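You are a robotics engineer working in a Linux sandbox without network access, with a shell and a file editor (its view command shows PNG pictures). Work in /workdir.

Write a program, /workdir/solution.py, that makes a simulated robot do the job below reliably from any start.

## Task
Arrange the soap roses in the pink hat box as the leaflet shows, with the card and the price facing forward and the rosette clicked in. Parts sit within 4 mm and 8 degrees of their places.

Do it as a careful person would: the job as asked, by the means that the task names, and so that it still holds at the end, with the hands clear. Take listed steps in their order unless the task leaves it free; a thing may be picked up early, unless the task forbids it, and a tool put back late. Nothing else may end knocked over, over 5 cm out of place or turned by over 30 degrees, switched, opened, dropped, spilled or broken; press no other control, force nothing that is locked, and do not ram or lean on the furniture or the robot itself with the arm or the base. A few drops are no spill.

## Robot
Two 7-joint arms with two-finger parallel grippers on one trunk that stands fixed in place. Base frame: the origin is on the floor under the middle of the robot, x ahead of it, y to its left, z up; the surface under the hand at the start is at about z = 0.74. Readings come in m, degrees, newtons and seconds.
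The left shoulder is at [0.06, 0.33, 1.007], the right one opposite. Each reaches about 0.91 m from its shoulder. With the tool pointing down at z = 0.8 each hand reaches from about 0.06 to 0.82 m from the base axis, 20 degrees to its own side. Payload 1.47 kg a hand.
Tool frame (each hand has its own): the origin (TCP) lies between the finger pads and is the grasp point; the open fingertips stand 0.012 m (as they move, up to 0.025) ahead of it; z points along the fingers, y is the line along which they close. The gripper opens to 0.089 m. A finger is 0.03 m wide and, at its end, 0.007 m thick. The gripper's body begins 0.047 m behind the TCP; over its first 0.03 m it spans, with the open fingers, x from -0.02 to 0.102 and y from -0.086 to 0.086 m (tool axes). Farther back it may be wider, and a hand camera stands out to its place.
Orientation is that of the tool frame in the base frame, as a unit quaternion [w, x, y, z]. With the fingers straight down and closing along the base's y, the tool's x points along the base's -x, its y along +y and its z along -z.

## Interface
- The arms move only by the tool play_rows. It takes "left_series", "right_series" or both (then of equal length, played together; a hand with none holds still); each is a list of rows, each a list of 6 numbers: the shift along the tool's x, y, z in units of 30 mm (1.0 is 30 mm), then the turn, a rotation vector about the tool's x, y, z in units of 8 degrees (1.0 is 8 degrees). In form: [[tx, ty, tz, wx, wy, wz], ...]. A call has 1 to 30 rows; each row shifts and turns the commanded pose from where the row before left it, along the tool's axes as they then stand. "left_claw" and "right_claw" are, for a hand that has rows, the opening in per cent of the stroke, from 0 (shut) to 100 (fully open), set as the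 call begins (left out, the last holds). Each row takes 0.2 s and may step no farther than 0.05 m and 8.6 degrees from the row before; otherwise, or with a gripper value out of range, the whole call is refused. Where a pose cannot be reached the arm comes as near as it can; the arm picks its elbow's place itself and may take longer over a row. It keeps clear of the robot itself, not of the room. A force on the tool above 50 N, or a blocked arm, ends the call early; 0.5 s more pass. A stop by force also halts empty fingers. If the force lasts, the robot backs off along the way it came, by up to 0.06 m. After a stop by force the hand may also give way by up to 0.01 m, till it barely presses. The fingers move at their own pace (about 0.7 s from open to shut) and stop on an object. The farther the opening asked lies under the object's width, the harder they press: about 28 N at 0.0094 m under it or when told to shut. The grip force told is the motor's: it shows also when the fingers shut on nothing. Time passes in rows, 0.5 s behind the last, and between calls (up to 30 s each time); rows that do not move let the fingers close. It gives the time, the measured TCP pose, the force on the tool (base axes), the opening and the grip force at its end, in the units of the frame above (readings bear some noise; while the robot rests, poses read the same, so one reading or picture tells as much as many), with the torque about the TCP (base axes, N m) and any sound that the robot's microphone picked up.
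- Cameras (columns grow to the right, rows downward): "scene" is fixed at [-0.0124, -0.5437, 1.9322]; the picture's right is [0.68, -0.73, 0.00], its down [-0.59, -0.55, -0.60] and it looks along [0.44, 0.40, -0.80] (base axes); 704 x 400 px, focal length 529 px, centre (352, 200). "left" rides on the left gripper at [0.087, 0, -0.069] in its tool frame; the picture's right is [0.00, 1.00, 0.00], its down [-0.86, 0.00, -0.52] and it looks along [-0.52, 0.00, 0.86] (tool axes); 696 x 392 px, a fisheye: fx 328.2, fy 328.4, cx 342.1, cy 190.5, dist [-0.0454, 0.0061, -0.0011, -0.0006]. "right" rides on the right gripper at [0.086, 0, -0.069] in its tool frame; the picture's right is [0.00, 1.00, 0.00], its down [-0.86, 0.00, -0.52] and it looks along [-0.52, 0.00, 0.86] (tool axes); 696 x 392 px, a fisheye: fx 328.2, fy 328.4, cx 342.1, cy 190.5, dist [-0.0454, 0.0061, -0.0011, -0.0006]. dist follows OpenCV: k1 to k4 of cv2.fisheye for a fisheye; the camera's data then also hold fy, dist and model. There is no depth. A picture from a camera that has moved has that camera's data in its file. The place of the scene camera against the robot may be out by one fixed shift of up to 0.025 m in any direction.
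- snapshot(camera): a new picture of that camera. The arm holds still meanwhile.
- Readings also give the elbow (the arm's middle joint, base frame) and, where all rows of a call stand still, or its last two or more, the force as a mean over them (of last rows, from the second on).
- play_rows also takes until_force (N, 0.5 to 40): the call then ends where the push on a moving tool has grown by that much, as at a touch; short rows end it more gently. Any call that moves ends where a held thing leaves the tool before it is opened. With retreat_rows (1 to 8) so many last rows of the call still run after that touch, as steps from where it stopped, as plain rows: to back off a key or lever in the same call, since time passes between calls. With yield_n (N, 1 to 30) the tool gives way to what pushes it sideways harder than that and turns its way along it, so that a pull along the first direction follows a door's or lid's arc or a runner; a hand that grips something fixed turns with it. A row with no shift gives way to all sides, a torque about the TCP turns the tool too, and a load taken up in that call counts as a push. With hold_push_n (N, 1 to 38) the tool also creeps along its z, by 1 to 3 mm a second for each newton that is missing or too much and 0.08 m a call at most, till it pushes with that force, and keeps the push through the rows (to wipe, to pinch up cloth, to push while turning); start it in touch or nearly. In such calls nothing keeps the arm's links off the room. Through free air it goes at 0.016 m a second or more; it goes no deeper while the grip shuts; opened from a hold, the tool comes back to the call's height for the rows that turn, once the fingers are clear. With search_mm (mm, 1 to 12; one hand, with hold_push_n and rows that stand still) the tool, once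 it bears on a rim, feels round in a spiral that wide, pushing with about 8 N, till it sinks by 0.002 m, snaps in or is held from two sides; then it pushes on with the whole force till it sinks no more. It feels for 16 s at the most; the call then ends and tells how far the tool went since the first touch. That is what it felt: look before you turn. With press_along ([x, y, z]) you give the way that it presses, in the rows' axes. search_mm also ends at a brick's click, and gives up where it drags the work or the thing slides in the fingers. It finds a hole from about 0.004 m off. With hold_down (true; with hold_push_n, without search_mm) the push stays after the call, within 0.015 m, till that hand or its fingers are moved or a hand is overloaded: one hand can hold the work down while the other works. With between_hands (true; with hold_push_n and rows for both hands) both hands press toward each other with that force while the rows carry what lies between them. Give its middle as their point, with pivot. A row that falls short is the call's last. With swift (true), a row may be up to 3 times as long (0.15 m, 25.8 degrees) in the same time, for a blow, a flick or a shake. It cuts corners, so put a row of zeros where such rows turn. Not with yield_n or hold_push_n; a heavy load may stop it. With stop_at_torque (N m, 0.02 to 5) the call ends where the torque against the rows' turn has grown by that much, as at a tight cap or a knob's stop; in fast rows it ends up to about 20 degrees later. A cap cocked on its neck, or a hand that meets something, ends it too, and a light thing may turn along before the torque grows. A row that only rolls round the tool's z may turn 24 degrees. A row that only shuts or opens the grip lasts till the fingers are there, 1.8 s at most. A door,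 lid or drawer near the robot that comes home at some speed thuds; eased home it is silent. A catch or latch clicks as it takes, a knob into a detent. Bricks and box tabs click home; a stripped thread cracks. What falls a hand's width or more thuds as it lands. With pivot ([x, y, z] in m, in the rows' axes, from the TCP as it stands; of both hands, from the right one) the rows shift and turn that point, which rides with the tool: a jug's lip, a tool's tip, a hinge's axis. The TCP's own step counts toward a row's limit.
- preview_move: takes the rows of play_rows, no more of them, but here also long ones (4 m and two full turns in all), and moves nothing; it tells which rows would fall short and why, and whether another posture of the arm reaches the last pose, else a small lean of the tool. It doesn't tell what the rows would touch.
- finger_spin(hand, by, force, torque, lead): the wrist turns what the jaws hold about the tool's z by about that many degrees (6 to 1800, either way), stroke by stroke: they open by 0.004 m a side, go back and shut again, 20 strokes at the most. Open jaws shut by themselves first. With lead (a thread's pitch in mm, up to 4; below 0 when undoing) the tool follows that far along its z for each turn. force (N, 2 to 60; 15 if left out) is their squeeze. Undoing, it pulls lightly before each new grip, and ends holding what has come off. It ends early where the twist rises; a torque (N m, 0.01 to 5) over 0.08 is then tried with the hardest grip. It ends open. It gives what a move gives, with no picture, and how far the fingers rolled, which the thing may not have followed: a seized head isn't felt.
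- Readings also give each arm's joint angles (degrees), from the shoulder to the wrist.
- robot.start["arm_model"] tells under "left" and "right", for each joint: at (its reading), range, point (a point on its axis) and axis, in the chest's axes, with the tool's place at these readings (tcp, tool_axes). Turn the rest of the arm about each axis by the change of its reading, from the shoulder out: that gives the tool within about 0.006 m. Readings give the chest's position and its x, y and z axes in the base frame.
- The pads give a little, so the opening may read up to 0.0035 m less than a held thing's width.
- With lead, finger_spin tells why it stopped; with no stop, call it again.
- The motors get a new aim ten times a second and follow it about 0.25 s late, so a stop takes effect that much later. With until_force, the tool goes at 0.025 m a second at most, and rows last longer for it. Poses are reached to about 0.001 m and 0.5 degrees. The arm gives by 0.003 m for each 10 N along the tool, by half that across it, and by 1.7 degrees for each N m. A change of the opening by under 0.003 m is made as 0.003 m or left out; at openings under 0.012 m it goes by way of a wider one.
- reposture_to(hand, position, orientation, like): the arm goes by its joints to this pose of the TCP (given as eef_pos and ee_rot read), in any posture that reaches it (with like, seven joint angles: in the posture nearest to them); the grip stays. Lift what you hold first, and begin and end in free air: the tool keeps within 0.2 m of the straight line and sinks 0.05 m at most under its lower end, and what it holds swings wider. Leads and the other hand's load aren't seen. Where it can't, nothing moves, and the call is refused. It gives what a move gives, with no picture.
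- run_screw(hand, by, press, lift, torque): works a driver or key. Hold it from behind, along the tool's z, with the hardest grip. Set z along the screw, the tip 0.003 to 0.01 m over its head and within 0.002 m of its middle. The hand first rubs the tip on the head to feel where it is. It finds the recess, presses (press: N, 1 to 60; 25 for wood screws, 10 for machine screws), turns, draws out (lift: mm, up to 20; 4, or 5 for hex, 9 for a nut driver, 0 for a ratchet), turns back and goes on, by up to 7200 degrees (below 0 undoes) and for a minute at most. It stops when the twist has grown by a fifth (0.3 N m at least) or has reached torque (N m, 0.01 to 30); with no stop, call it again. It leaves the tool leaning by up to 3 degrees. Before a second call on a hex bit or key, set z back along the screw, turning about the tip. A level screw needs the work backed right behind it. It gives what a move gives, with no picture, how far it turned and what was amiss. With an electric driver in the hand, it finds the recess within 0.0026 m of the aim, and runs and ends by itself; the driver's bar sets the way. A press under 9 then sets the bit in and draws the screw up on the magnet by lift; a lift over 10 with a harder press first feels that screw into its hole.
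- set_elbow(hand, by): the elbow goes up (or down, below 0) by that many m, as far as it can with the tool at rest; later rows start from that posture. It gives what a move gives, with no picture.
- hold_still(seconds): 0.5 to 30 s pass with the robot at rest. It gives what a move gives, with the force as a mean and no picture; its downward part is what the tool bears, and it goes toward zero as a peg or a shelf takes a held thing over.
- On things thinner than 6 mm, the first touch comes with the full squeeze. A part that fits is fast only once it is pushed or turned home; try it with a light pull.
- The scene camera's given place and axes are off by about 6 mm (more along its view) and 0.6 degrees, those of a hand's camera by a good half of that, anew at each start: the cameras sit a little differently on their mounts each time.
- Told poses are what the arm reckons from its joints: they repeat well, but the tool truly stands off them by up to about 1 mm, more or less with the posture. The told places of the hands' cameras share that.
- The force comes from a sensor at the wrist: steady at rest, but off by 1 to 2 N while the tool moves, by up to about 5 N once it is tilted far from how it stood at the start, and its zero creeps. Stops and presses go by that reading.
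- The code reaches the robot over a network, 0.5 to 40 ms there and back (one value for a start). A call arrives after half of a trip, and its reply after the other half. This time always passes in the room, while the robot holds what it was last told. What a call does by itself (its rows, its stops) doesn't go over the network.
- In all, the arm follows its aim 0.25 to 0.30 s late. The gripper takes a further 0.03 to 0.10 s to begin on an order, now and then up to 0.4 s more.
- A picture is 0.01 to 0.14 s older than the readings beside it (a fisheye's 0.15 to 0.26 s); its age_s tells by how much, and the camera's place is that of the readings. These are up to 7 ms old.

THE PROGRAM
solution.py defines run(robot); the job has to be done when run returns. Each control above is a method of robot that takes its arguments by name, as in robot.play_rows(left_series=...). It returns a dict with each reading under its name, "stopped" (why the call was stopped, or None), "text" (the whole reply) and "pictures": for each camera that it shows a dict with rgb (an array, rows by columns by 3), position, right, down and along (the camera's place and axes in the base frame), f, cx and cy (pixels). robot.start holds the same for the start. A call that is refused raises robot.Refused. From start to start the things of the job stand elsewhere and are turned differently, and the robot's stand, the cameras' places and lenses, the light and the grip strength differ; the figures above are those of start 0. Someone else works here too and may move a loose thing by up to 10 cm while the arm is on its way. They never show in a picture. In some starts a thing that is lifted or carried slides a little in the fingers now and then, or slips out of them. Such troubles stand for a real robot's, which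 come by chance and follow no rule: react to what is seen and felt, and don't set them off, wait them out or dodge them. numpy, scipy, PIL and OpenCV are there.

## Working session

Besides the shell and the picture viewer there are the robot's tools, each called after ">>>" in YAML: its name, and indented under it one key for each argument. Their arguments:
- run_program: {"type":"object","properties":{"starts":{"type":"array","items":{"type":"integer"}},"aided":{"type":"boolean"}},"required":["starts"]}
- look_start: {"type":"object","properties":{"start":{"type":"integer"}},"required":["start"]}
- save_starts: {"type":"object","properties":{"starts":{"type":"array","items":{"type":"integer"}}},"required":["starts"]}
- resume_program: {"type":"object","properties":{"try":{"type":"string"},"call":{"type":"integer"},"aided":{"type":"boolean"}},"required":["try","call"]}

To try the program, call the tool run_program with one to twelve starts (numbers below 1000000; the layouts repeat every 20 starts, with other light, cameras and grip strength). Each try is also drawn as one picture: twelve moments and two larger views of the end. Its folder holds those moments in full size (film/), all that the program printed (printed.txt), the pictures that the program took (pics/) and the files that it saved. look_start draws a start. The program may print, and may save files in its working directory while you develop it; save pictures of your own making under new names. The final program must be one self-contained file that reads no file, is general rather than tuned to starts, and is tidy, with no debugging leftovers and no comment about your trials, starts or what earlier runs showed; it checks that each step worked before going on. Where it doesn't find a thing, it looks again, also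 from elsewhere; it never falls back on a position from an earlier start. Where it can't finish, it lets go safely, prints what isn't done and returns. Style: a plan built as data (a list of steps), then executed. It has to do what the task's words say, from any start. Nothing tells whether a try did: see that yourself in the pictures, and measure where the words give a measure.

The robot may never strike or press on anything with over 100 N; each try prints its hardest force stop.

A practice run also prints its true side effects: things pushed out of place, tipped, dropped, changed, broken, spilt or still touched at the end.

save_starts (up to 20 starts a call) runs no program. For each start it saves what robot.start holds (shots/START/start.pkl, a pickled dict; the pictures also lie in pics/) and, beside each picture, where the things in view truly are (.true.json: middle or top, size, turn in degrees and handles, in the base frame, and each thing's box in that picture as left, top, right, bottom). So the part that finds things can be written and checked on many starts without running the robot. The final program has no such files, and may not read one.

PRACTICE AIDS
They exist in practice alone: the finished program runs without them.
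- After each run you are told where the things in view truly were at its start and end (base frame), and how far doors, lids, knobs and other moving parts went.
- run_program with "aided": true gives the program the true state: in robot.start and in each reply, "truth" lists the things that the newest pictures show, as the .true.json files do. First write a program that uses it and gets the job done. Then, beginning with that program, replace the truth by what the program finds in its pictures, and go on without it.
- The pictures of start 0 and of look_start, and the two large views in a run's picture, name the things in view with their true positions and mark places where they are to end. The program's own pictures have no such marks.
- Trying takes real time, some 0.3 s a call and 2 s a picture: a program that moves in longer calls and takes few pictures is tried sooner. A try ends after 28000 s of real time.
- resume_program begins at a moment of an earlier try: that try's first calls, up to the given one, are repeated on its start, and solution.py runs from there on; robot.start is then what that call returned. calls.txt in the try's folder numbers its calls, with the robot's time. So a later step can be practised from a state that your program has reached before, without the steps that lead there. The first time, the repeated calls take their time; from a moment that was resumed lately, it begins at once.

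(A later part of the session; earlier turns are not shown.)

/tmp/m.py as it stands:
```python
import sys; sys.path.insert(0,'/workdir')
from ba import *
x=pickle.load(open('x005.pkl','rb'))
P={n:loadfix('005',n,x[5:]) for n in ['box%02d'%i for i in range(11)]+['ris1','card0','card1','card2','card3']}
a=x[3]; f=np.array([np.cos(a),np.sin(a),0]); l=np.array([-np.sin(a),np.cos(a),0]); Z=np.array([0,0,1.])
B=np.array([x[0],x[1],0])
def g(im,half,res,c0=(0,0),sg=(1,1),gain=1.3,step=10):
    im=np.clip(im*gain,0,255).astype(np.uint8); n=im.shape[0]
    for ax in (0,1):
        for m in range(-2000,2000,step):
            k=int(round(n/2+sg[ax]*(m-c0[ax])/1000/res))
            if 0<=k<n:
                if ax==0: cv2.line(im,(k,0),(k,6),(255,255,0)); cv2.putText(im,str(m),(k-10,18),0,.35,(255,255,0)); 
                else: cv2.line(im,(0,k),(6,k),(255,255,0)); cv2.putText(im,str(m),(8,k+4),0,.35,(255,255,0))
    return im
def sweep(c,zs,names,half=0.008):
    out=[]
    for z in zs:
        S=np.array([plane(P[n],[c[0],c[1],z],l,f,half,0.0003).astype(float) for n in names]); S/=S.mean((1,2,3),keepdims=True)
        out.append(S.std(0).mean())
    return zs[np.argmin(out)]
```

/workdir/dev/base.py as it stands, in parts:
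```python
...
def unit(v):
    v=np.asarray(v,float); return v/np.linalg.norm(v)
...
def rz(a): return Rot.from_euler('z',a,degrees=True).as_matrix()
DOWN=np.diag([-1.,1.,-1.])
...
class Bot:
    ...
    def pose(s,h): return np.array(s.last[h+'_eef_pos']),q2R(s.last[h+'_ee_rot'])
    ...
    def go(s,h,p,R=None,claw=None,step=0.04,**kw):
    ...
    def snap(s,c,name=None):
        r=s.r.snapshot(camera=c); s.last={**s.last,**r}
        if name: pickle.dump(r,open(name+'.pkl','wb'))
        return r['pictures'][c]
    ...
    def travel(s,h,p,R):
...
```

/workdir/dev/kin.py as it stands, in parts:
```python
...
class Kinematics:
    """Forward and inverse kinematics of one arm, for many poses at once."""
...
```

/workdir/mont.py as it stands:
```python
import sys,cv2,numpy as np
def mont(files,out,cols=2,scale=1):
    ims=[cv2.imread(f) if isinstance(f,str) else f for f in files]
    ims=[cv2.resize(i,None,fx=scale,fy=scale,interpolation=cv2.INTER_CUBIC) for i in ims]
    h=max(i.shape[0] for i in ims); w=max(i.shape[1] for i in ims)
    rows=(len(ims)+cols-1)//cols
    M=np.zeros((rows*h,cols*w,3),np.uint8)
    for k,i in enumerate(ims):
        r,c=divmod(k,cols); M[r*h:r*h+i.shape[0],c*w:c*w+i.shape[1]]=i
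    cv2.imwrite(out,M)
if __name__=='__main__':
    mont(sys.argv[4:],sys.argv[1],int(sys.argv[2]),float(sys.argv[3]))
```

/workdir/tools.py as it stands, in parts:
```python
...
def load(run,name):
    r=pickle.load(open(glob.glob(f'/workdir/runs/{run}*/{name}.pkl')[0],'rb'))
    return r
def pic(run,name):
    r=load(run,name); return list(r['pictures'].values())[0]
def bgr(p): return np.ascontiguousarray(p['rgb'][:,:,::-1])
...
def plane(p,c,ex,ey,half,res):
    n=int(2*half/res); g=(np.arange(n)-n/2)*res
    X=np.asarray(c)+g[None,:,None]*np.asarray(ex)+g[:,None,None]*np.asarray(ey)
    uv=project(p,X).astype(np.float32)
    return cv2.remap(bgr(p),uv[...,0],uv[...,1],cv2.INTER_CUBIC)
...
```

>>> run_program:
  starts: [6]
  aided: true

```text
start 6: the program ran to its end; ended at 59 s after 43 calls; force stops 0; side effects: none; picture: runs/006_start6/film.png
truly, at the start (base frame, m): pink hat box middle [0.406, -0.007, 0.781], turned 78.0 degrees; green foam riser middle [0.399, -0.374, 0.769], turned -166.0 degrees; pink soap rose middle [0.534, -0.212, 0.767], turned 82.0 degrees; cream soap rose middle [0.339, 0.21, 0.759], turned 163.0 degrees; pink soap rose middle [0.699, 0.224, 0.789], turned -90.0 degrees; cream soap rose middle [0.788, 0.237, 0.759], turned -125.0 degrees; pink soap rose middle [0.648, 0.052, 0.759], turned 55.0 degrees; cream soap rose middle [0.572, 0.379, 0.759], turned -176.0 degrees; pink soap rose middle [0.792, 0.335, 0.759], turned -84.0 degrees; cream soap rose middle [0.632, 0.157, 0.789], turned -90.0 degrees; pink soap rose middle [0.568, -0.41, 0.759], turned 21.0 degrees; cream soap rose middle [0.673, 0.372, 0.759], turned 122.0 degrees; red soap rose middle [0.391, 0.321, 0.759], turned -39.0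 degrees; red soap rose middle [0.494, 0.422, 0.759], turned -153.0 degrees; red soap rose middle [0.643, -0.07, 0.759], turned -143.0 degrees; red soap rose middle [0.701, 0.158, 0.789], turned -90.0 degrees
truly, at the end (base frame, m): pink hat box middle [0.441, -0.007, 0.781], turned -90.0 degrees; green foam riser middle [0.448, -0.007, 0.839], turned -162.0 degrees; pink soap rose middle [0.534, -0.212, 0.767], turned 82.0 degrees; cream soap rose middle [0.339, 0.21, 0.759], turned 163.0 degrees; pink soap rose middle [0.699, 0.224, 0.789], turned -90.0 degrees; cream soap rose middle [0.788, 0.237, 0.759], turned -125.0 degrees; pink soap rose middle [0.648, 0.052, 0.759], turned 55.0 degrees; cream soap rose middle [0.572, 0.379, 0.759], turned -176.0 degrees; pink soap rose middle [0.792, 0.335, 0.759], turned -84.0 degrees; cream soap rose middle [0.632, 0.157, 0.789], turned -90.0 degrees; pink soap rose middle [0.568, -0.41, 0.759], turned 21.0 degrees; red soap rose middle [0.494, 0.422, 0.759], turned -153.0 degrees; red soap rose middle [0.643, -0.07, 0.759], turned -143.0 degrees; red soap rose middle [0.701, 0.158, 0.789], turned -90.0 degrees; red soap rose middle [0.653, -0.194, 0.767], turned 95.0 degrees; greeting card pick middle [0.642, -0.312, 0.805], turned -88.0 degrees
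0.0] 0.0343
claw 0 0.0127 27.2 [-0.1, 0.3, 0.1]
right err [-0.5  0.2 -0.4] [ 0.1592 -0.0305  0.0973] [-5.3, -25.1, -2.0, 140.7, -0.7, 64.4, -75.2] [0.0, 0.2, -0.2] 0.0091
[-0.1, 0.3, -0.1] [-0.05, -0.02, 0.0]
right t 31.2 err [ 0.2 -0.2  0.7] [-0.   0.1  0.3] [ 1.  0. -1. -0. -0.  0.  0.] None
left t 33.8 err [ 0.5    -0.1402  0.392 ] [-0.1 -0.  -0.1] [-0.  0.  0. -0.  0.  0. -0.] None
left t 37.5 err [-0.5 -0.1  0. ] [-0.3  0.1 -0.1] [-2.  0.  1. -0.  1.  0. -1.] None
right t 40.2 err [0.3 0.1 0.4] [-0.2  0.  -0.2] [-6.  0.  6. -0. -1.  0.  1.] None
right err [-0.4  0.4 -0.4] [ 0.0673 -0.0927  0.2737] [38.4, 11.9, 1.5, 116.2, -0.4, 51.7, -32.2] [0.1, 0.0, -0.2] 0.0091
STOP stopped in row 1 (right hand): the force on the tool changed by as much as was asked; the commanded pose now lies on the row's line, as far along as the tool got
right err [-0.1  0.5 13.1] [ 0.16   -0.0253  0.2737] [38.3, 12.6, 1.6, 116.4, -0.5, 50.9, -32.2] [-0.3, -0.1, 1.4] 0.0091
t: 42.7
left_eef_pos: [0.3495, 0.4197, 1.0498]
left_ee_rot: [-0.001, 0.002, 1.0, -0.003]
left_wrist_force: [-0.1, 0.2, -0.1]
left_moment: [-0.03, -0.02, 0.01]
left_grip_width: 0.0889
left_grasp_force: 0.0
left_joint angles: [-19.1, -34.5, 1.3, 134.2, 0.9, 80.5, 161.6]
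left_elbow: [-0.0561, 0.2891, 1.2779]
right_eef_pos: [0.4489, -0.0062, 0.8791]
right_ee_rot: [-0.001, 0.808, 0.59, 0.001]
right_wrist_force: [-0.3, -0.1, 1.4]
right_moment: [-0.07, 0.03, 0.0]
right_grip_width: 0.0091
right_grasp_force: 28.2
right_joint angles: [38.3, 12.6, 1.6, 116.4, -0.5, 50.9, -32.2]
right_elbow: [0.15, -0.257, 1.2811]
right joints allow a turn about the tool's z of: [210.0, -150.0]
chest position: [0.0001, -0.0001, 1.007]
chest axes: [[1.0, 0.0, 0.0], [0.0, 1.0, 0.0], [0.0, 0.0, 1.0]]
stopped in row 1 (right hand): the force on the tool changed by as much as was asked; the commanded pose now lies on the row's line, as far along as the tool got
claw 0.04 0.04 0.1 [-0.1, 0.0, 0.2]
right err [ 0.8  0.2 -0.5] [-0.2528 -0.042  -0.2318] [37.7, 6.6, 2.2, 106.7, -0.5, 66.7, -31.7] [-0.1, 0.1, -0.1] 0.04
right t 47.5 err [-0.2    -0.6317  0.3326] [ 0.2 -0.2 -0.2] [-4. -0.  5.  0. -1. -0.  1.] None
right t 51.0 err [-0.1 -0.2  0.5] [-0.2 -0.   0.1] [ 2.  0. -2. -0. -0.  0.  0.] None
claw 0.089 0.0889 0.0 [0.4, 0.0, 0.2]
left t 54.6 err [ 0.4     0.3585 -0.0489] [ 0.1 -0.1 -0.1] [ 1.  0. -1. -0. -0. -0.  0.] None
right t 58.2 err [-0.1 -0.2  0.5] [-0.1 -0.2 -0. ] [ 4. -0. -4.  0. -1. -0.  0.] None
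claw 0.04 0.0403 0.0 [0.1, 0.1, 0.1]
```

```bash
cd /workdir; head -22 runs/006_start6/printed.txt | cut -c1-170; python3 - <<'E'
from tools import *
N='g0 g1 g2 g4 g5 g6'.split()
mont([np.clip(bgr(pic('006',n))[::-1,::-1]*1.3,0,255).astype(np.uint8) for n in N],'v/a.png',3,1)
E
```

```text
left t 1.6 err [-0.5  0.  -0.3] [ 0.  -0.1  0.1] [-2. -0.  1.  0.  1. -0. -1.] None
right t 2.8 err [-0.2  0.1  0. ] [-0.1  0.1  0.2] [-10.   0.  10.  -0.  -0.   0.   0.] None
claw 0.05 0.0499 0.1 [0.1, 0.2, 0.1]
right err [-0.3  0.5  0.8] [-0.1024  0.1256  0.1718] [33.7, 8.1, 10.2, 125.9, -1.9, 46.3, -123.4] [0.3, 0.2, 0.1] 0.0499
right err [ 0.   0.2 -0.6] [ 0.0116  0.114  -0.2841] [33.7, 10.7, 10.1, 127.2, -2.7, 42.3, -122.3] [0.6, 0.3, 0.6] 0.0499
claw 0 0.0341 27.8 [1.2, -1.6, 3.0]
right err [-0.4  0.  -0.8] [-0.4676 -0.0675  0.0578] [33.7, 9.6, 10.3, 126.8, -3.0, 44.0, -122.4] [0.1, 0.0, -4.2] 0.0341
[0.2, 0.0, -4.2] [0.01, 0.03, 0.0]
right err [-0.1  0.3 -0.2] [0.1621 0.1621 0.1621] [38.2, 13.0, 3.1, 121.8, -0.7, 45.2, -48.4] [0.2, 0.0, -3.9] 0.0341
right err [-0.4  0.1 -0.2] [ 0.     -0.2292 -0.3438] [49.1, 15.6, -9.7, 118.5, 3.5, 46.1, 37.6] [0.0, 0.3, -4.0] 0.0341
STOP stopped in row 1 (right hand): the force on the tool changed by as much as was asked; the commanded pose now lies on the row's line, as far along as the tool got
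right err [ 0.3 -0.5  3. ] [-0.1146 -0.2292 -0.2292] [48.9, 16.6, -9.6, 118.8, 3.6, 44.8, 37.4] [-0.1, 0.4, -2.5] 0.0341
claw 0.05 0.0497 0.1 [0.3, 0.1, 0.1]
right err [-0.4 -0.1 -0.9] [0.1146 0.3438 0.3438] [48.6, 10.3, -9.4, 114.1, 2.3, 55.9, 37.7] [0.2, 0.2, 0.1] 0.0497
right t 22.7 err [-0.1 -0.4 -0.3] [0.1 0.1 0.1] [ 1.  0. -1. -0. -0.  0.  0.] None
claw 0.035 0.0343 0.0 [0.2, 0.0, 0.1]
right err [1.1 0.1 0.9] [0.0305 0.1592 0.0973] [-5.9, -4.9, -1.5, 154.3, -0.3, 30.7, -75.6] [0.3, 0.0, 0.0] 0.0343
claw 0 0.0127 27.2 [-0.1, 0.3, 0.1]
right err [-0.5  0.2 -0.4] [ 0.1592 -0.0305  0.0973] [-5.3, -25.1, -2.0, 140.7, -0.7, 64.4, -75.2] [0.0, 0.2, -0.2] 0.0091
[-0.1, 0.3, -0.1] [-0.05, -0.02, 0.0]
right t 31.2 err [ 0.2 -0.2  0.7] [-0.   0.1  0.3] [ 1.  0. -1. -0. -0.  0.  0.] None
left t 33.8 err [ 0.5    -0.1402  0.392 ] [-0.1 -0.  -0.1] [-0.  0.  0. -0.  0.  0. -0.] None
```

View /workdir/v/a.png

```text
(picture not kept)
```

```bash
cd /workdir
cat > /tmp/m5.py <<'E'
exec(open('/tmp/m.py').read())
ims=[g(plane(pic('006',n),[0.45,-0.1,1.13],[-1,0,0],[0,0,-1],0.18,0.0005),0.18,0.0005,(0,130),(1,-1),step=20,gain=1.6) for n in ('g5','g6')]
mont(ims,'v/a.png',2,1)
E
python3 /tmp/m5.py
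```

```text
(no output)
```

View /workdir/v/a.png

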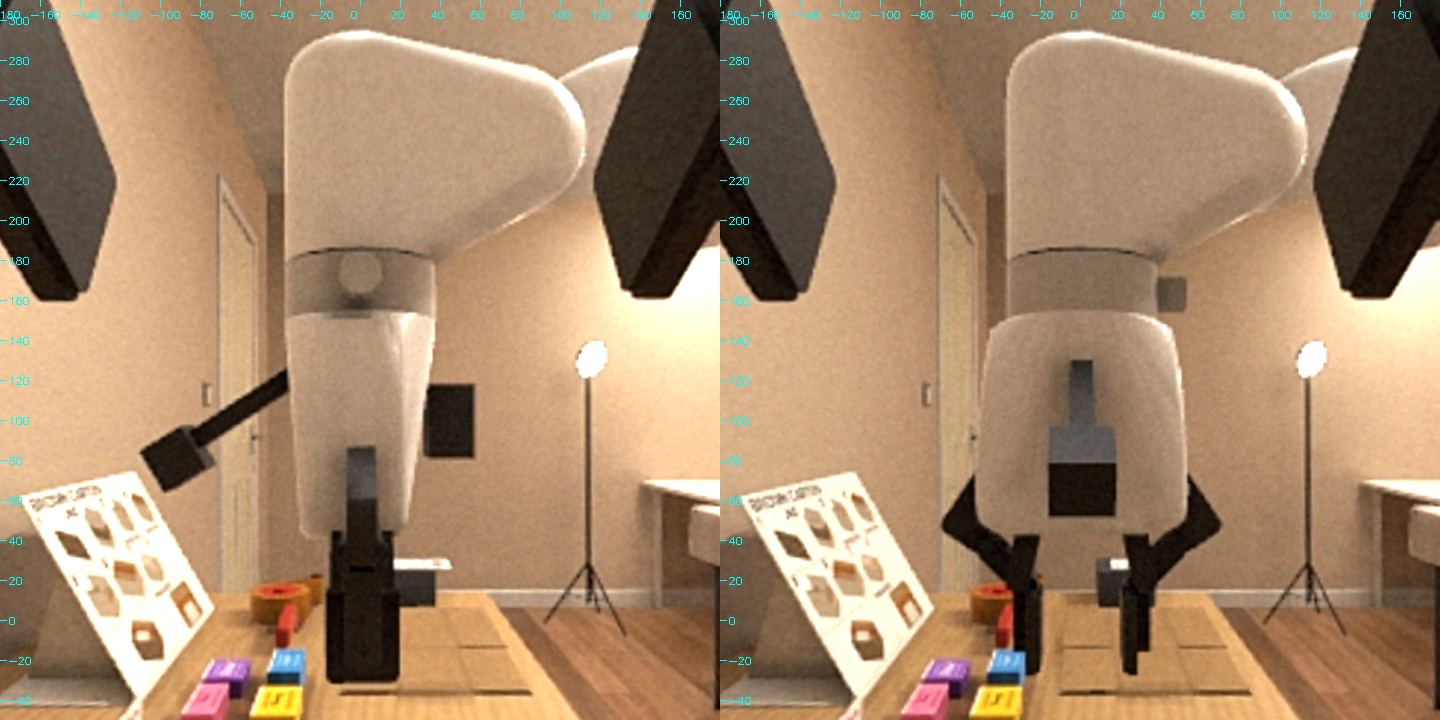

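```bash
cd /workdir
cat >> dev/base.py <<'E'
def tips(w): return 0.012+0.055*np.sqrt(1-((w/2-0.009)/0.055)**2)-0.042
def claw(b,h,w):
    b.last=b.r.play_rows(**{h+'_series':[[0]*6],h+'_claw':w/0.089*100}); print('claw',w,b.last[h+'_grip_width'],b.last[h+'_grasp_force'],b.last[h+'_wrist_force'])
def near(b,p):
    for t in b.last['truth']:
        if np.linalg.norm(np.array(t['centre'])-p)<0.06: print('  truth',t['name'],t['centre'],t['yaw'],t['tilt'])
def axes(z,x):
    z=unit(z); x=unit(np.asarray(x)-z*(z@x)); return np.c_[x,np.cross(z,x),z]
def kin0(b):
    d=pickle.load(open('/workdir/shots/0/start.pkl','rb')) if 'arm_model' not in b.r.start else b.r.start
    b.K={h:Kinematics(d['arm_model'][h],np.array(d['chest position'])) for h in ('left','right')}
E
cat > dev/e5.py <<'E'
def run(robot):
    b=Bot(robot); print('arm_model' in robot.start); kin0(b)
    b.travel('right',[0.4,-0.35,1.05],rz(-90)@DOWN)
    c=np.array([0.448,-0.007,0.810])
    p=np.array([0.699,0.224,0.837]); R=rz(0)@DOWN
    b.travel('left',p+[0,0,0.1],R); claw(b,'left',0.056)
    b.go('left',p,R); b.snap('left','r0')
    claw(b,'left',0.034); claw(b,'left',0.030)
    b.go('left',p+[0,0,0.12],R); b.snap('left','r1'); near(b,p+[0,0,0.07])
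    h=c+[-0.0775,0,0]; R=rz(90)@DOWN
    b.travel('left',h+[0,0,0.18],R)
    b.go('left',h+[0,0,0.095],R); b.snap('left','r2'); near(b,h+[0,0,0.04])
    b.go('left',h+[0,0,0.078],R,until_force=2); b.snap('left','r3'); near(b,h+[0,0,0.04])
    claw(b,'left',0.05); b.snap('left','r4'); near(b,h+[0,0,0.04])
    b.go('left',h+[0,0,0.2],R)
    # lying cream rose
    p=np.array([0.339,0.21,0.759]); a=np.radians(163-90); u=np.array([np.cos(a),np.sin(a),0])
    g=p+0.022*u+[0,0,0.015]; R=axes([0,0,-1],u)
    b.travel('left',g+[0,0,0.12],R); claw(b,'left',0.025); b.snap('left','h0')
    b.go('left',g,R); claw(b,'left',0)
    b.go('left',g+[0,0,0.12],R); b.snap('left','h1'); near(b,p+[0,0,0.12])
    H=np.array([0.40,0.12,0.98]); u=unit([0,1,-1]); zA=unit([0,-1,-1]); RA=axes(zA,u)
    b.travel('left',H+0.022*u-0.015*zA,RA)
    RB=axes(u,zA); q=H-0.047*u
    b.travel('right',q-0.08*u,RB); claw(b,'right',0.06)
    b.snap('right','h2'); near(b,H)
    b.go('right',q,RB); b.snap('right','h3'); b.snap('scene','h3s')
    claw(b,'right',0.03); claw(b,'left',0.03); b.snap('right','h4'); near(b,H)
    b.go('left',H+0.022*u-0.07*zA,RA); b.snap('left','h5'); b.snap('right','h6'); near(b,H)
    print(b.pose('right'))
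E
cat dev/base.py dev/kin.py dev/e5.py > solution.py
```

```text
(no output)
```

>>> resume_program:
  try: "006_start6"
  call: 43
  aided: true

```text
start 6: the program ran to its end; ended at 101 s after 37 calls; force stops 1, the hardest at 99 N; side effects: none; picture: runs/007_start6/film.png
truly, at the start (base frame, m): pink hat box middle [0.406, -0.007, 0.781], turned 78.0 degrees; green foam riser middle [0.399, -0.374, 0.769], turned -166.0 degrees; pink soap rose middle [0.534, -0.212, 0.767], turned 82.0 degrees; cream soap rose middle [0.339, 0.21, 0.759], turned 163.0 degrees; pink soap rose middle [0.699, 0.224, 0.789], turned -90.0 degrees; cream soap rose middle [0.788, 0.237, 0.759], turned -125.0 degrees; pink soap rose middle [0.648, 0.052, 0.759], turned 55.0 degrees; cream soap rose middle [0.572, 0.379, 0.759], turned -176.0 degrees; pink soap rose middle [0.792, 0.335, 0.759], turned -84.0 degrees; cream soap rose middle [0.632, 0.157, 0.789], turned -90.0 degrees; pink soap rose middle [0.568, -0.41, 0.759], turned 21.0 degrees; cream soap rose middle [0.673, 0.372, 0.759], turned 122.0 degrees; red soap rose middle [0.391, 0.321, 0.759], turned -39.0 degrees; red soap rose middle [0.494, 0.422, 0.759], turned -153.0 degrees; red soap rose middle [0.643, -0.07, 0.759], turned -143.0 degrees; red soap rose middle [0.701, 0.158, 0.789], turned -90.0 degrees
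truly, at the end (base frame, m): pink hat box middle [0.441, -0.007, 0.781], turned -90.0 degrees; green foam riser middle [0.448, -0.007, 0.839], turned -162.0 degrees; pink soap rose middle [0.534, -0.212, 0.767], turned 82.0 degrees; cream soap rose middle [0.347, 0.207, 0.76], turned 165.0 degrees; pink soap rose middle [0.372, -0.007, 0.827], turned 0.0 degrees; cream soap rose middle [0.788, 0.237, 0.759], turned -125.0 degrees; pink soap rose middle [0.648, 0.052, 0.759], turned 55.0 degrees; cream soap rose middle [0.572, 0.379, 0.759], turned -176.0 degrees; pink soap rose middle [0.792, 0.335, 0.759], turned -84.0 degrees; cream soap rose middle [0.632, 0.157, 0.789], turned -90.0 degrees; pink soap rose middle [0.568, -0.41, 0.759], turned 21.0 degrees; cream soap rose middle [0.673, 0.372, 0.759], turned 122.0 degrees; red soap rose middle [0.391, 0.321, 0.759], turned -39.0 degrees; red soap rose middle [0.494, 0.422, 0.759], turned -153.0 degrees; red soap rose middle [0.643, -0.07, 0.759], turned -143.0 degrees; red soap rose middle [0.701, 0.158, 0.789], turned -90.0 degrees
[ 0.3  0.5 -0.2] [0.1 0.1 0. ] [-2.  0.  3. -0. -2.  0.  1.] None
claw 0.056 0.0559 0.0 [0.1, 0.0, -0.2]
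left err [-0.3 -0.6  0.2] [-0.1146  0.1146 -0.1146] [1.3, 43.0, 11.7, 77.5, -9.0, 60.5, -165.7] [-0.3, 0.1, -0.5] 0.0559
claw 0.034 0.04 16.4 [0.0, 0.0, -0.1]
claw 0.03 0.04 27.4 [0.0, -0.2, -0.2]
left err [-0.5 -0.1 -0.7] [-0.1146  0.2292  0.    ] [1.2, 38.3, 13.2, 65.5, -8.2, 77.2, -166.5] [0.2, 0.2, -0.8] 0.04
  truth pink soap rose [0.699, 0.225, 0.908] -90.0 2
left t 76.5 err [-0.3 -0.1  0. ] [ 0.   0.  -0.2] [-14.  -0.  14.  -0.   1.   0.  -1.] None
left err [-0.1  0.1 -0.3] [0.     0.     0.1621] [33.3, 2.1, 14.2, 125.3, -0.7, 52.6, -42.0] [0.0, 0.1, -0.5] 0.04
  truth pink soap rose [0.37, -0.006, 0.857] 0.0 2
left err [ 0.6 -0.3  0.1] [ 0.      0.     -0.2429] [33.2, 3.7, 14.2, 126.5, -1.2, 49.9, -42.0] [0.2, -0.1, -0.3] 0.04
  truth pink soap rose [0.371, -0.006, 0.84] 0.0 2
claw 0.05 0.0497 0.3 [0.2, 0.0, 0.0]
  truth pink soap rose [0.372, -0.007, 0.827] 0.0 5
left err [-0.5  0.   1. ] [-0.081  -0.2431  0.3242] [32.6, -4.0, 14.4, 114.0, 1.0, 69.6, -43.1] [0.4, 0.1, -0.1] 0.0497
left t 84.9 err [-0.2322 -0.0387 -0.6   ] [ 0.2 -0.  -0.1] [-2.  0.  2. -0.  1. -0. -1.] None
claw 0.025 0.0247 0.0 [0.0, -0.1, -0.1]
STOP stopped in row 3 (left hand): the force on the tool passed its limit at 99 N (the readings are from after the stop); the commanded pose is now the measured one
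left err [ 5.7678 -2.2387 23.6   ] [ 0.3647 -0.3002  0.0066] [16.3, -10.9, 3.3, 161.6, 0.5, 29.2, 92.0] [-0.7, -0.1, 5.7] 0.0265
claw 0 0.0 4.6 [-1.2, 0.6, 11.9]
STOP stopped in row 3 (left hand): the held thing left the tool; the commanded pose is now the measured one
left err [ -0.4322   0.3613 -27.8   ] [ 0.0682 -0.0921 -0.0856] [16.3, -24.8, 3.0, 158.7, 1.6, 46.0, 90.8] [0.2, 0.0, -0.1] 0.0
left t 91.3 err [-0.3    -0.163   0.4497] [0.3 0.2 0.1] [-0. -0.  0. -0. -0. -0.  0.] None
right t 95.8 err [0.1    0.4026 0.1974] [-0.2 -0.1  0. ] [-2.  0.  2. -0.  0.  0. -0.] None
claw 0.06 0.0603 0.0 [0.9, -1.0, 0.4]
right err [0.7   0.334 0.466] [ 0.2584  0.2428 -0.1626] [35.5, -5.0, 6.4, 127.2, 57.8, 39.4, 91.7] [0.9, -1.4, 0.4] 0.0603
claw 0.03 0.0304 0.1 [1.0, -1.5, 0.5]
claw 0.03 0.0299 0.3 [0.3, 0.1, -1.7]
left err [ 0.5     1.1462 -0.3411] [-0.4393 -0.2118 -0.0877] [2.8, -23.9, -4.6, 141.4, 46.7, 71.2, 69.0] [0.2, 0.2, -2.1] 0.0299
(array([0.4006, 0.0872, 1.0137]), array([[-0.005 , -1.    , -0.001 ],
       [-0.7039,  0.0028,  0.7103],
       [-0.7103,  0.0042, -0.7039]]))
```

```bash
cd /workdir
python3 - <<'E'
from tools import *
N='r0 r1 r2 r3 r4 h0'.split()
mont([np.clip(bgr(pic('007',n))[::-1,::-1]*1.3,0,255).astype(np.uint8) for n in N],'v/a.png',3,1)
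E
head -3 runs/007_start6/printed.txt | cut -c1-100; cat runs/007_start6/calls.txt | sed -n '44,64p' | tr '\n' ';'
```

```text
True
right t 61.0 err [-0.5 -0.4  0.2] [ 0.  -0.2 -0.2] [ 1. -0. -1.  0. -1. -0.  1.] None
left t 66.5 err [ 0.3  0.5 -0.2] [0.1 0.1 0. ] [-2.  0.  3. -0. -2.  0.  1.] None
44 61.0 s reposture_to;45 66.5 s reposture_to;46 67.7 s play_rows;47 69.0 s play_rows;48 69.0 s snapshot;49 70.7 s play_rows;50 72.1 s play_rows;51 73.2 s play_rows;52 73.2 s snapshot;53 76.5 s reposture_to;54 77.8 s play_rows;55 77.8 s snapshot;56 79.1 s play_rows;57 79.1 s snapshot;58 80.1 s play_rows;59 80.1 s snapshot;60 81.5 s play_rows;61 84.9 s reposture_to;62 85.9 s play_rows;63 85.9 s snapshot;64 87.7 s play_rows;
```

View /workdir/v/a.png

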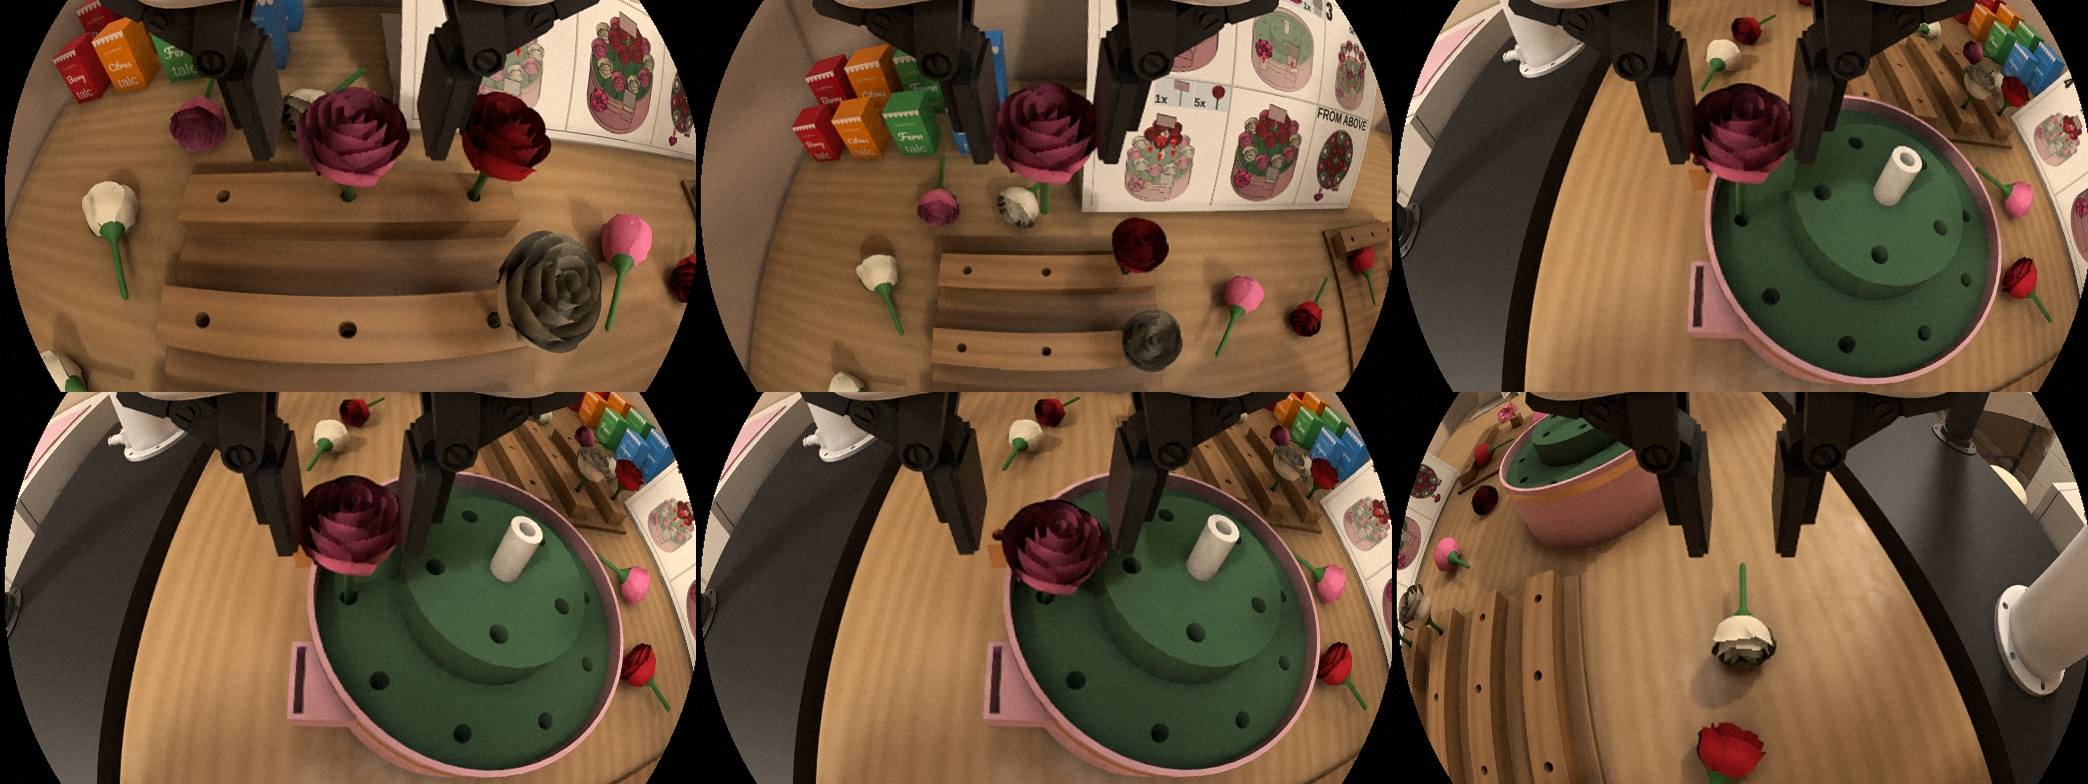

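```bash
cd /workdir; cat > dev/e6.py <<'E'
def run(robot):
    b=Bot(robot); kin0(b)
    p=np.array([0.339,0.21,0.759]); a=np.radians(163+90); u=np.array([np.cos(a),np.sin(a),0])
    g=p+0.022*u+[0,0,0.015]; R=axes([0,0,-1],u)
    b.travel('left',g+[0,0,0.12],R); claw(b,'left',0.025); b.snap('left','h0')
    b.go('left',g+[0,0,0.04],R); b.go('left',g,R,until_force=4); claw(b,'left',0)
    b.go('left',g+[0,0,0.12],R); b.snap('left','h1'); near(b,p+[0,0,0.12])
    H=np.array([0.40,0.12,0.98]); u=unit([0,1,-1]); zA=unit([0,-1,-1]); RA=axes(zA,u)
    b.travel('left',H+0.022*u-0.015*zA,RA)
    RB=axes(u,zA); q=H-0.047*u
    b.travel('right',q-0.06*u,RB); claw(b,'right',0.06)
    b.snap('right','h2'); near(b,H)
    b.go('right',q,RB,until_force=4); b.snap('right','h3'); b.snap('scene','h3s')
    claw(b,'right',0.034); print(b.last['left_wrist_force']); claw(b,'left',0.03); b.snap('right','h4'); near(b,H)
    b.go('left',H+0.022*u-0.07*zA,RA); b.snap('left','h5'); b.snap('right','h6'); near(b,H)
    print(b.pose('right'))
    # shape of the head: grip at several depths
    b.travel('left',[0.35,0.42,1.05],rz(90)@DOWN)
    h=np.array([0.448,-0.007,0.810])+0.0775*np.array([-np.cos(0.2*np.pi),-np.sin(0.2*np.pi),0]); R=rz(-90+36)@DOWN
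    b.travel('right',h+[0,0,0.18],R)
    b.go('right',h+[0,0,0.11],R); b.go('right',h+[0,0,0.095],R,until_force=2); b.snap('right','r2'); near(b,h+[0,0,0.04])
    b.go('right',h+[0,0,0.078],R,until_force=2); near(b,h+[0,0,0.04])
    claw(b,'right',0.048); b.snap('right','r4'); near(b,h+[0,0,0.04])
    for dz in (0.080,0.077,0.074,0.070,0.064):
        b.go('right',h+[0,0,dz],R,until_force=2); claw(b,'right',0.03); claw(b,'right',0.048)
    b.go('right',h+[0,0,0.2],R)
E
cat dev/base.py dev/kin.py dev/e6.py > solution.py
```

```text
(no output)
```

>>> resume_program:
  try: "007_start6"
  call: 60
  aided: true

```text
start 6: the program ran to its end; ended at 136 s after 45 calls; force stops 0; side effects: none; picture: runs/008_start6/film.png
truly, at the start (base frame, m): pink hat box middle [0.406, -0.007, 0.781], turned 78.0 degrees; green foam riser middle [0.399, -0.374, 0.769], turned -166.0 degrees; pink soap rose middle [0.534, -0.212, 0.767], turned 82.0 degrees; cream soap rose middle [0.339, 0.21, 0.759], turned 163.0 degrees; pink soap rose middle [0.699, 0.224, 0.789], turned -90.0 degrees; cream soap rose middle [0.788, 0.237, 0.759], turned -125.0 degrees; pink soap rose middle [0.648, 0.052, 0.759], turned 55.0 degrees; cream soap rose middle [0.572, 0.379, 0.759], turned -176.0 degrees; pink soap rose middle [0.792, 0.335, 0.759], turned -84.0 degrees; cream soap rose middle [0.632, 0.157, 0.789], turned -90.0 degrees; pink soap rose middle [0.568, -0.41, 0.759], turned 21.0 degrees; cream soap rose middle [0.673, 0.372, 0.759], turned 122.0 degrees; red soap rose middle [0.391, 0.321, 0.759], turned -39.0 degrees; red soap rose middle [0.494, 0.422, 0.759], turned -153.0 degrees; red soap rose middle [0.643, -0.07, 0.759], turned -143.0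 degrees; red soap rose middle [0.701, 0.158, 0.789], turned -90.0 degrees
truly, at the end (base frame, m): pink hat box middle [0.441, -0.007, 0.781], turned -90.0 degrees; green foam riser middle [0.448, -0.007, 0.839], turned -162.0 degrees; pink soap rose middle [0.534, -0.212, 0.767], turned 82.0 degrees; cream soap rose middle [0.386, -0.055, 0.827], turned -149.0 degrees; pink soap rose middle [0.373, -0.007, 0.827], turned 0.0 degrees; cream soap rose middle [0.788, 0.237, 0.759], turned -125.0 degrees; pink soap rose middle [0.648, 0.052, 0.759], turned 55.0 degrees; cream soap rose middle [0.572, 0.379, 0.759], turned -176.0 degrees; pink soap rose middle [0.792, 0.335, 0.759], turned -84.0 degrees; cream soap rose middle [0.632, 0.157, 0.789], turned -90.0 degrees; pink soap rose middle [0.568, -0.41, 0.759], turned 21.0 degrees; cream soap rose middle [0.673, 0.372, 0.759], turned 122.0 degrees; red soap rose middle [0.391, 0.321, 0.759], turned -39.0 degrees; red soap rose middle [0.494, 0.422, 0.759], turned -153.0 degrees; red soap rose middle [0.643, -0.07, 0.759], turned -143.0 degrees; red soap rose middle [0.701, 0.158, 0.789], turned -90.0 degrees
3, 0.6]
[-0.3, 0.0, -2.1]
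claw 0.03 0.0299 0.1 [0.1, 0.0, -2.0]
  truth cream soap rose [0.4, 0.12, 0.98] 1.0 45
left err [0.1    0.4462 0.0589] [-0.0466 -0.2683  0.1988] [3.3, -24.3, -4.7, 141.6, 46.3, 70.7, 69.8] [0.0, -0.2, -2.1] 0.0299
  truth cream soap rose [0.4, 0.12, 0.98] 1.0 45
(array([0.4003, 0.087 , 1.0125]), array([[-0.0028, -1.    ,  0.0042],
       [-0.7084,  0.005 ,  0.7058],
       [-0.7058, -0.001 , -0.7084]]))
left t 110.3 err [0.1 0.4 0.5] [-0.1 -0.2 -0.2] [ 0. -0. -0. -0. -0. -0.  0.] None
right t 114.8 err [ 0.0988 -0.4466  0.3   ] [-0.1  0.2 -0.3] [-1.  0.  1. -0.  0.  0.  0.] None
right err [ 0.0988 -0.2466  0.1   ] [0.     0.     0.2549] [38.8, -4.8, 1.7, 130.4, 0.2, 54.4, -85.9] [0.4, 0.3, 0.0] 0.04
right err [ 0.2988  0.5534 -0.4   ] [-0.1021  0.052   0.2549] [38.7, -3.3, 1.8, 131.6, 0.1, 51.8, -85.8] [0.4, 0.1, 0.3] 0.04
  truth cream soap rose [0.385, -0.052, 0.858] -143.0 0
  truth pink soap rose [0.372, -0.007, 0.827] 0.0 5
right err [-0.3012 -0.0466  0.3   ] [ 0.      0.     -0.2575] [38.6, -2.0, 1.9, 133.1, 0.1, 48.9, -85.3] [0.1, -0.1, 0.3] 0.04
  truth cream soap rose [0.385, -0.053, 0.841] -143.0 0
  truth pink soap rose [0.372, -0.007, 0.827] 0.0 5
claw 0.048 0.0481 0.1 [0.4, 0.0, 0.3]
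  truth cream soap rose [0.386, -0.055, 0.827] -144.0 5
  truth pink soap rose [0.372, -0.007, 0.827] 0.0 5
right err [-0.5012 -0.1466  0.2   ] [ 0.      0.     -0.2575] [38.6, -2.2, 1.9, 133.0, 0.1, 49.2, -85.3] [0.2, 0.0, -0.1] 0.0481
claw 0.03 0.0299 0.2 [0.2, 0.2, -0.1]
claw 0.048 0.0481 0.0 [0.3, 0.3, 0.0]
right err [1.0988 0.4534 0.3   ] [ 0.1021 -0.052  -0.2575] [38.5, -1.7, 1.9, 133.0, 0.1, 48.7, -85.3] [0.2, 0.1, -0.1] 0.0481
claw 0.03 0.0304 0.2 [0.1, 0.1, 2.3]
claw 0.048 0.0481 0.0 [0.3, 0.1, -0.2]
right err [-0.4012  0.0534 -0.2   ] [ 0.1021 -0.052   0.2549] [38.6, -1.6, 1.9, 133.5, 0.0, 48.1, -85.7] [0.3, 0.1, 0.2] 0.0481
claw 0.03 0.0304 13.6 [0.3, -0.1, 5.4]
claw 0.048 0.0481 0.1 [0.0, 0.1, -0.3]
right err [-2.4012 -1.3466 -5.3   ] [-0.1522  0.2062 -0.1555] [38.5, -1.0, 2.1, 134.4, 0.0, 46.7, -85.3] [0.4, 0.1, 0.0] 0.0481
claw 0.03 0.04 23.7 [-0.5, 1.6, 0.8]
claw 0.048 0.0476 0.1 [0.0, 0.5, 0.2]
right err [-0.0012  0.3534 -0.4   ] [-0.2062 -0.1522  0.2549] [38.5, -0.5, 2.1, 134.0, -0.2, 46.5, -85.6] [0.7, 0.0, -0.1] 0.0476
claw 0.03 0.0395 24.4 [0.4, -0.2, 0.4]
claw 0.048 0.0484 0.1 [0.3, 0.1, 0.2]
right err [0.5988 0.1534 0.6   ] [ 0.3082  0.1002 -0.2575] [37.7, -9.5, 2.4, 119.9, 0.7, 69.4, -86.0] [0.4, -0.1, -0.4] 0.0484
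```

```bash
cd /workdir
tail -22 runs/008_start6/calls.txt | tr '\n' ';'; python3 - <<'E'
from tools import *
N='h1 h2 h3 h5 h6 r2'.split()
mont([np.clip(bgr(pic('008',n))[::-1,::-1]*1.3,0,255).astype(np.uint8) for n in N],'v/a.png',3,1)
E
```

```text
84 115.8 s play_rows;85 116.9 s play_rows;86 116.9 s snapshot;87 118.2 s play_rows;88 119.3 s play_rows;89 119.4 s snapshot;90 120.2 s play_rows;91 121.1 s play_rows;92 122.1 s play_rows;93 122.9 s play_rows;94 123.8 s play_rows;95 124.8 s play_rows;96 125.6 s play_rows;97 126.8 s play_rows;98 128.6 s play_rows;99 129.5 s play_rows;100 130.5 s play_rows;101 131.5 s play_rows;102 132.2 s play_rows;103 133.2 s play_rows;104 134.2 s play_rows;105 135.6 s play_rows;
```

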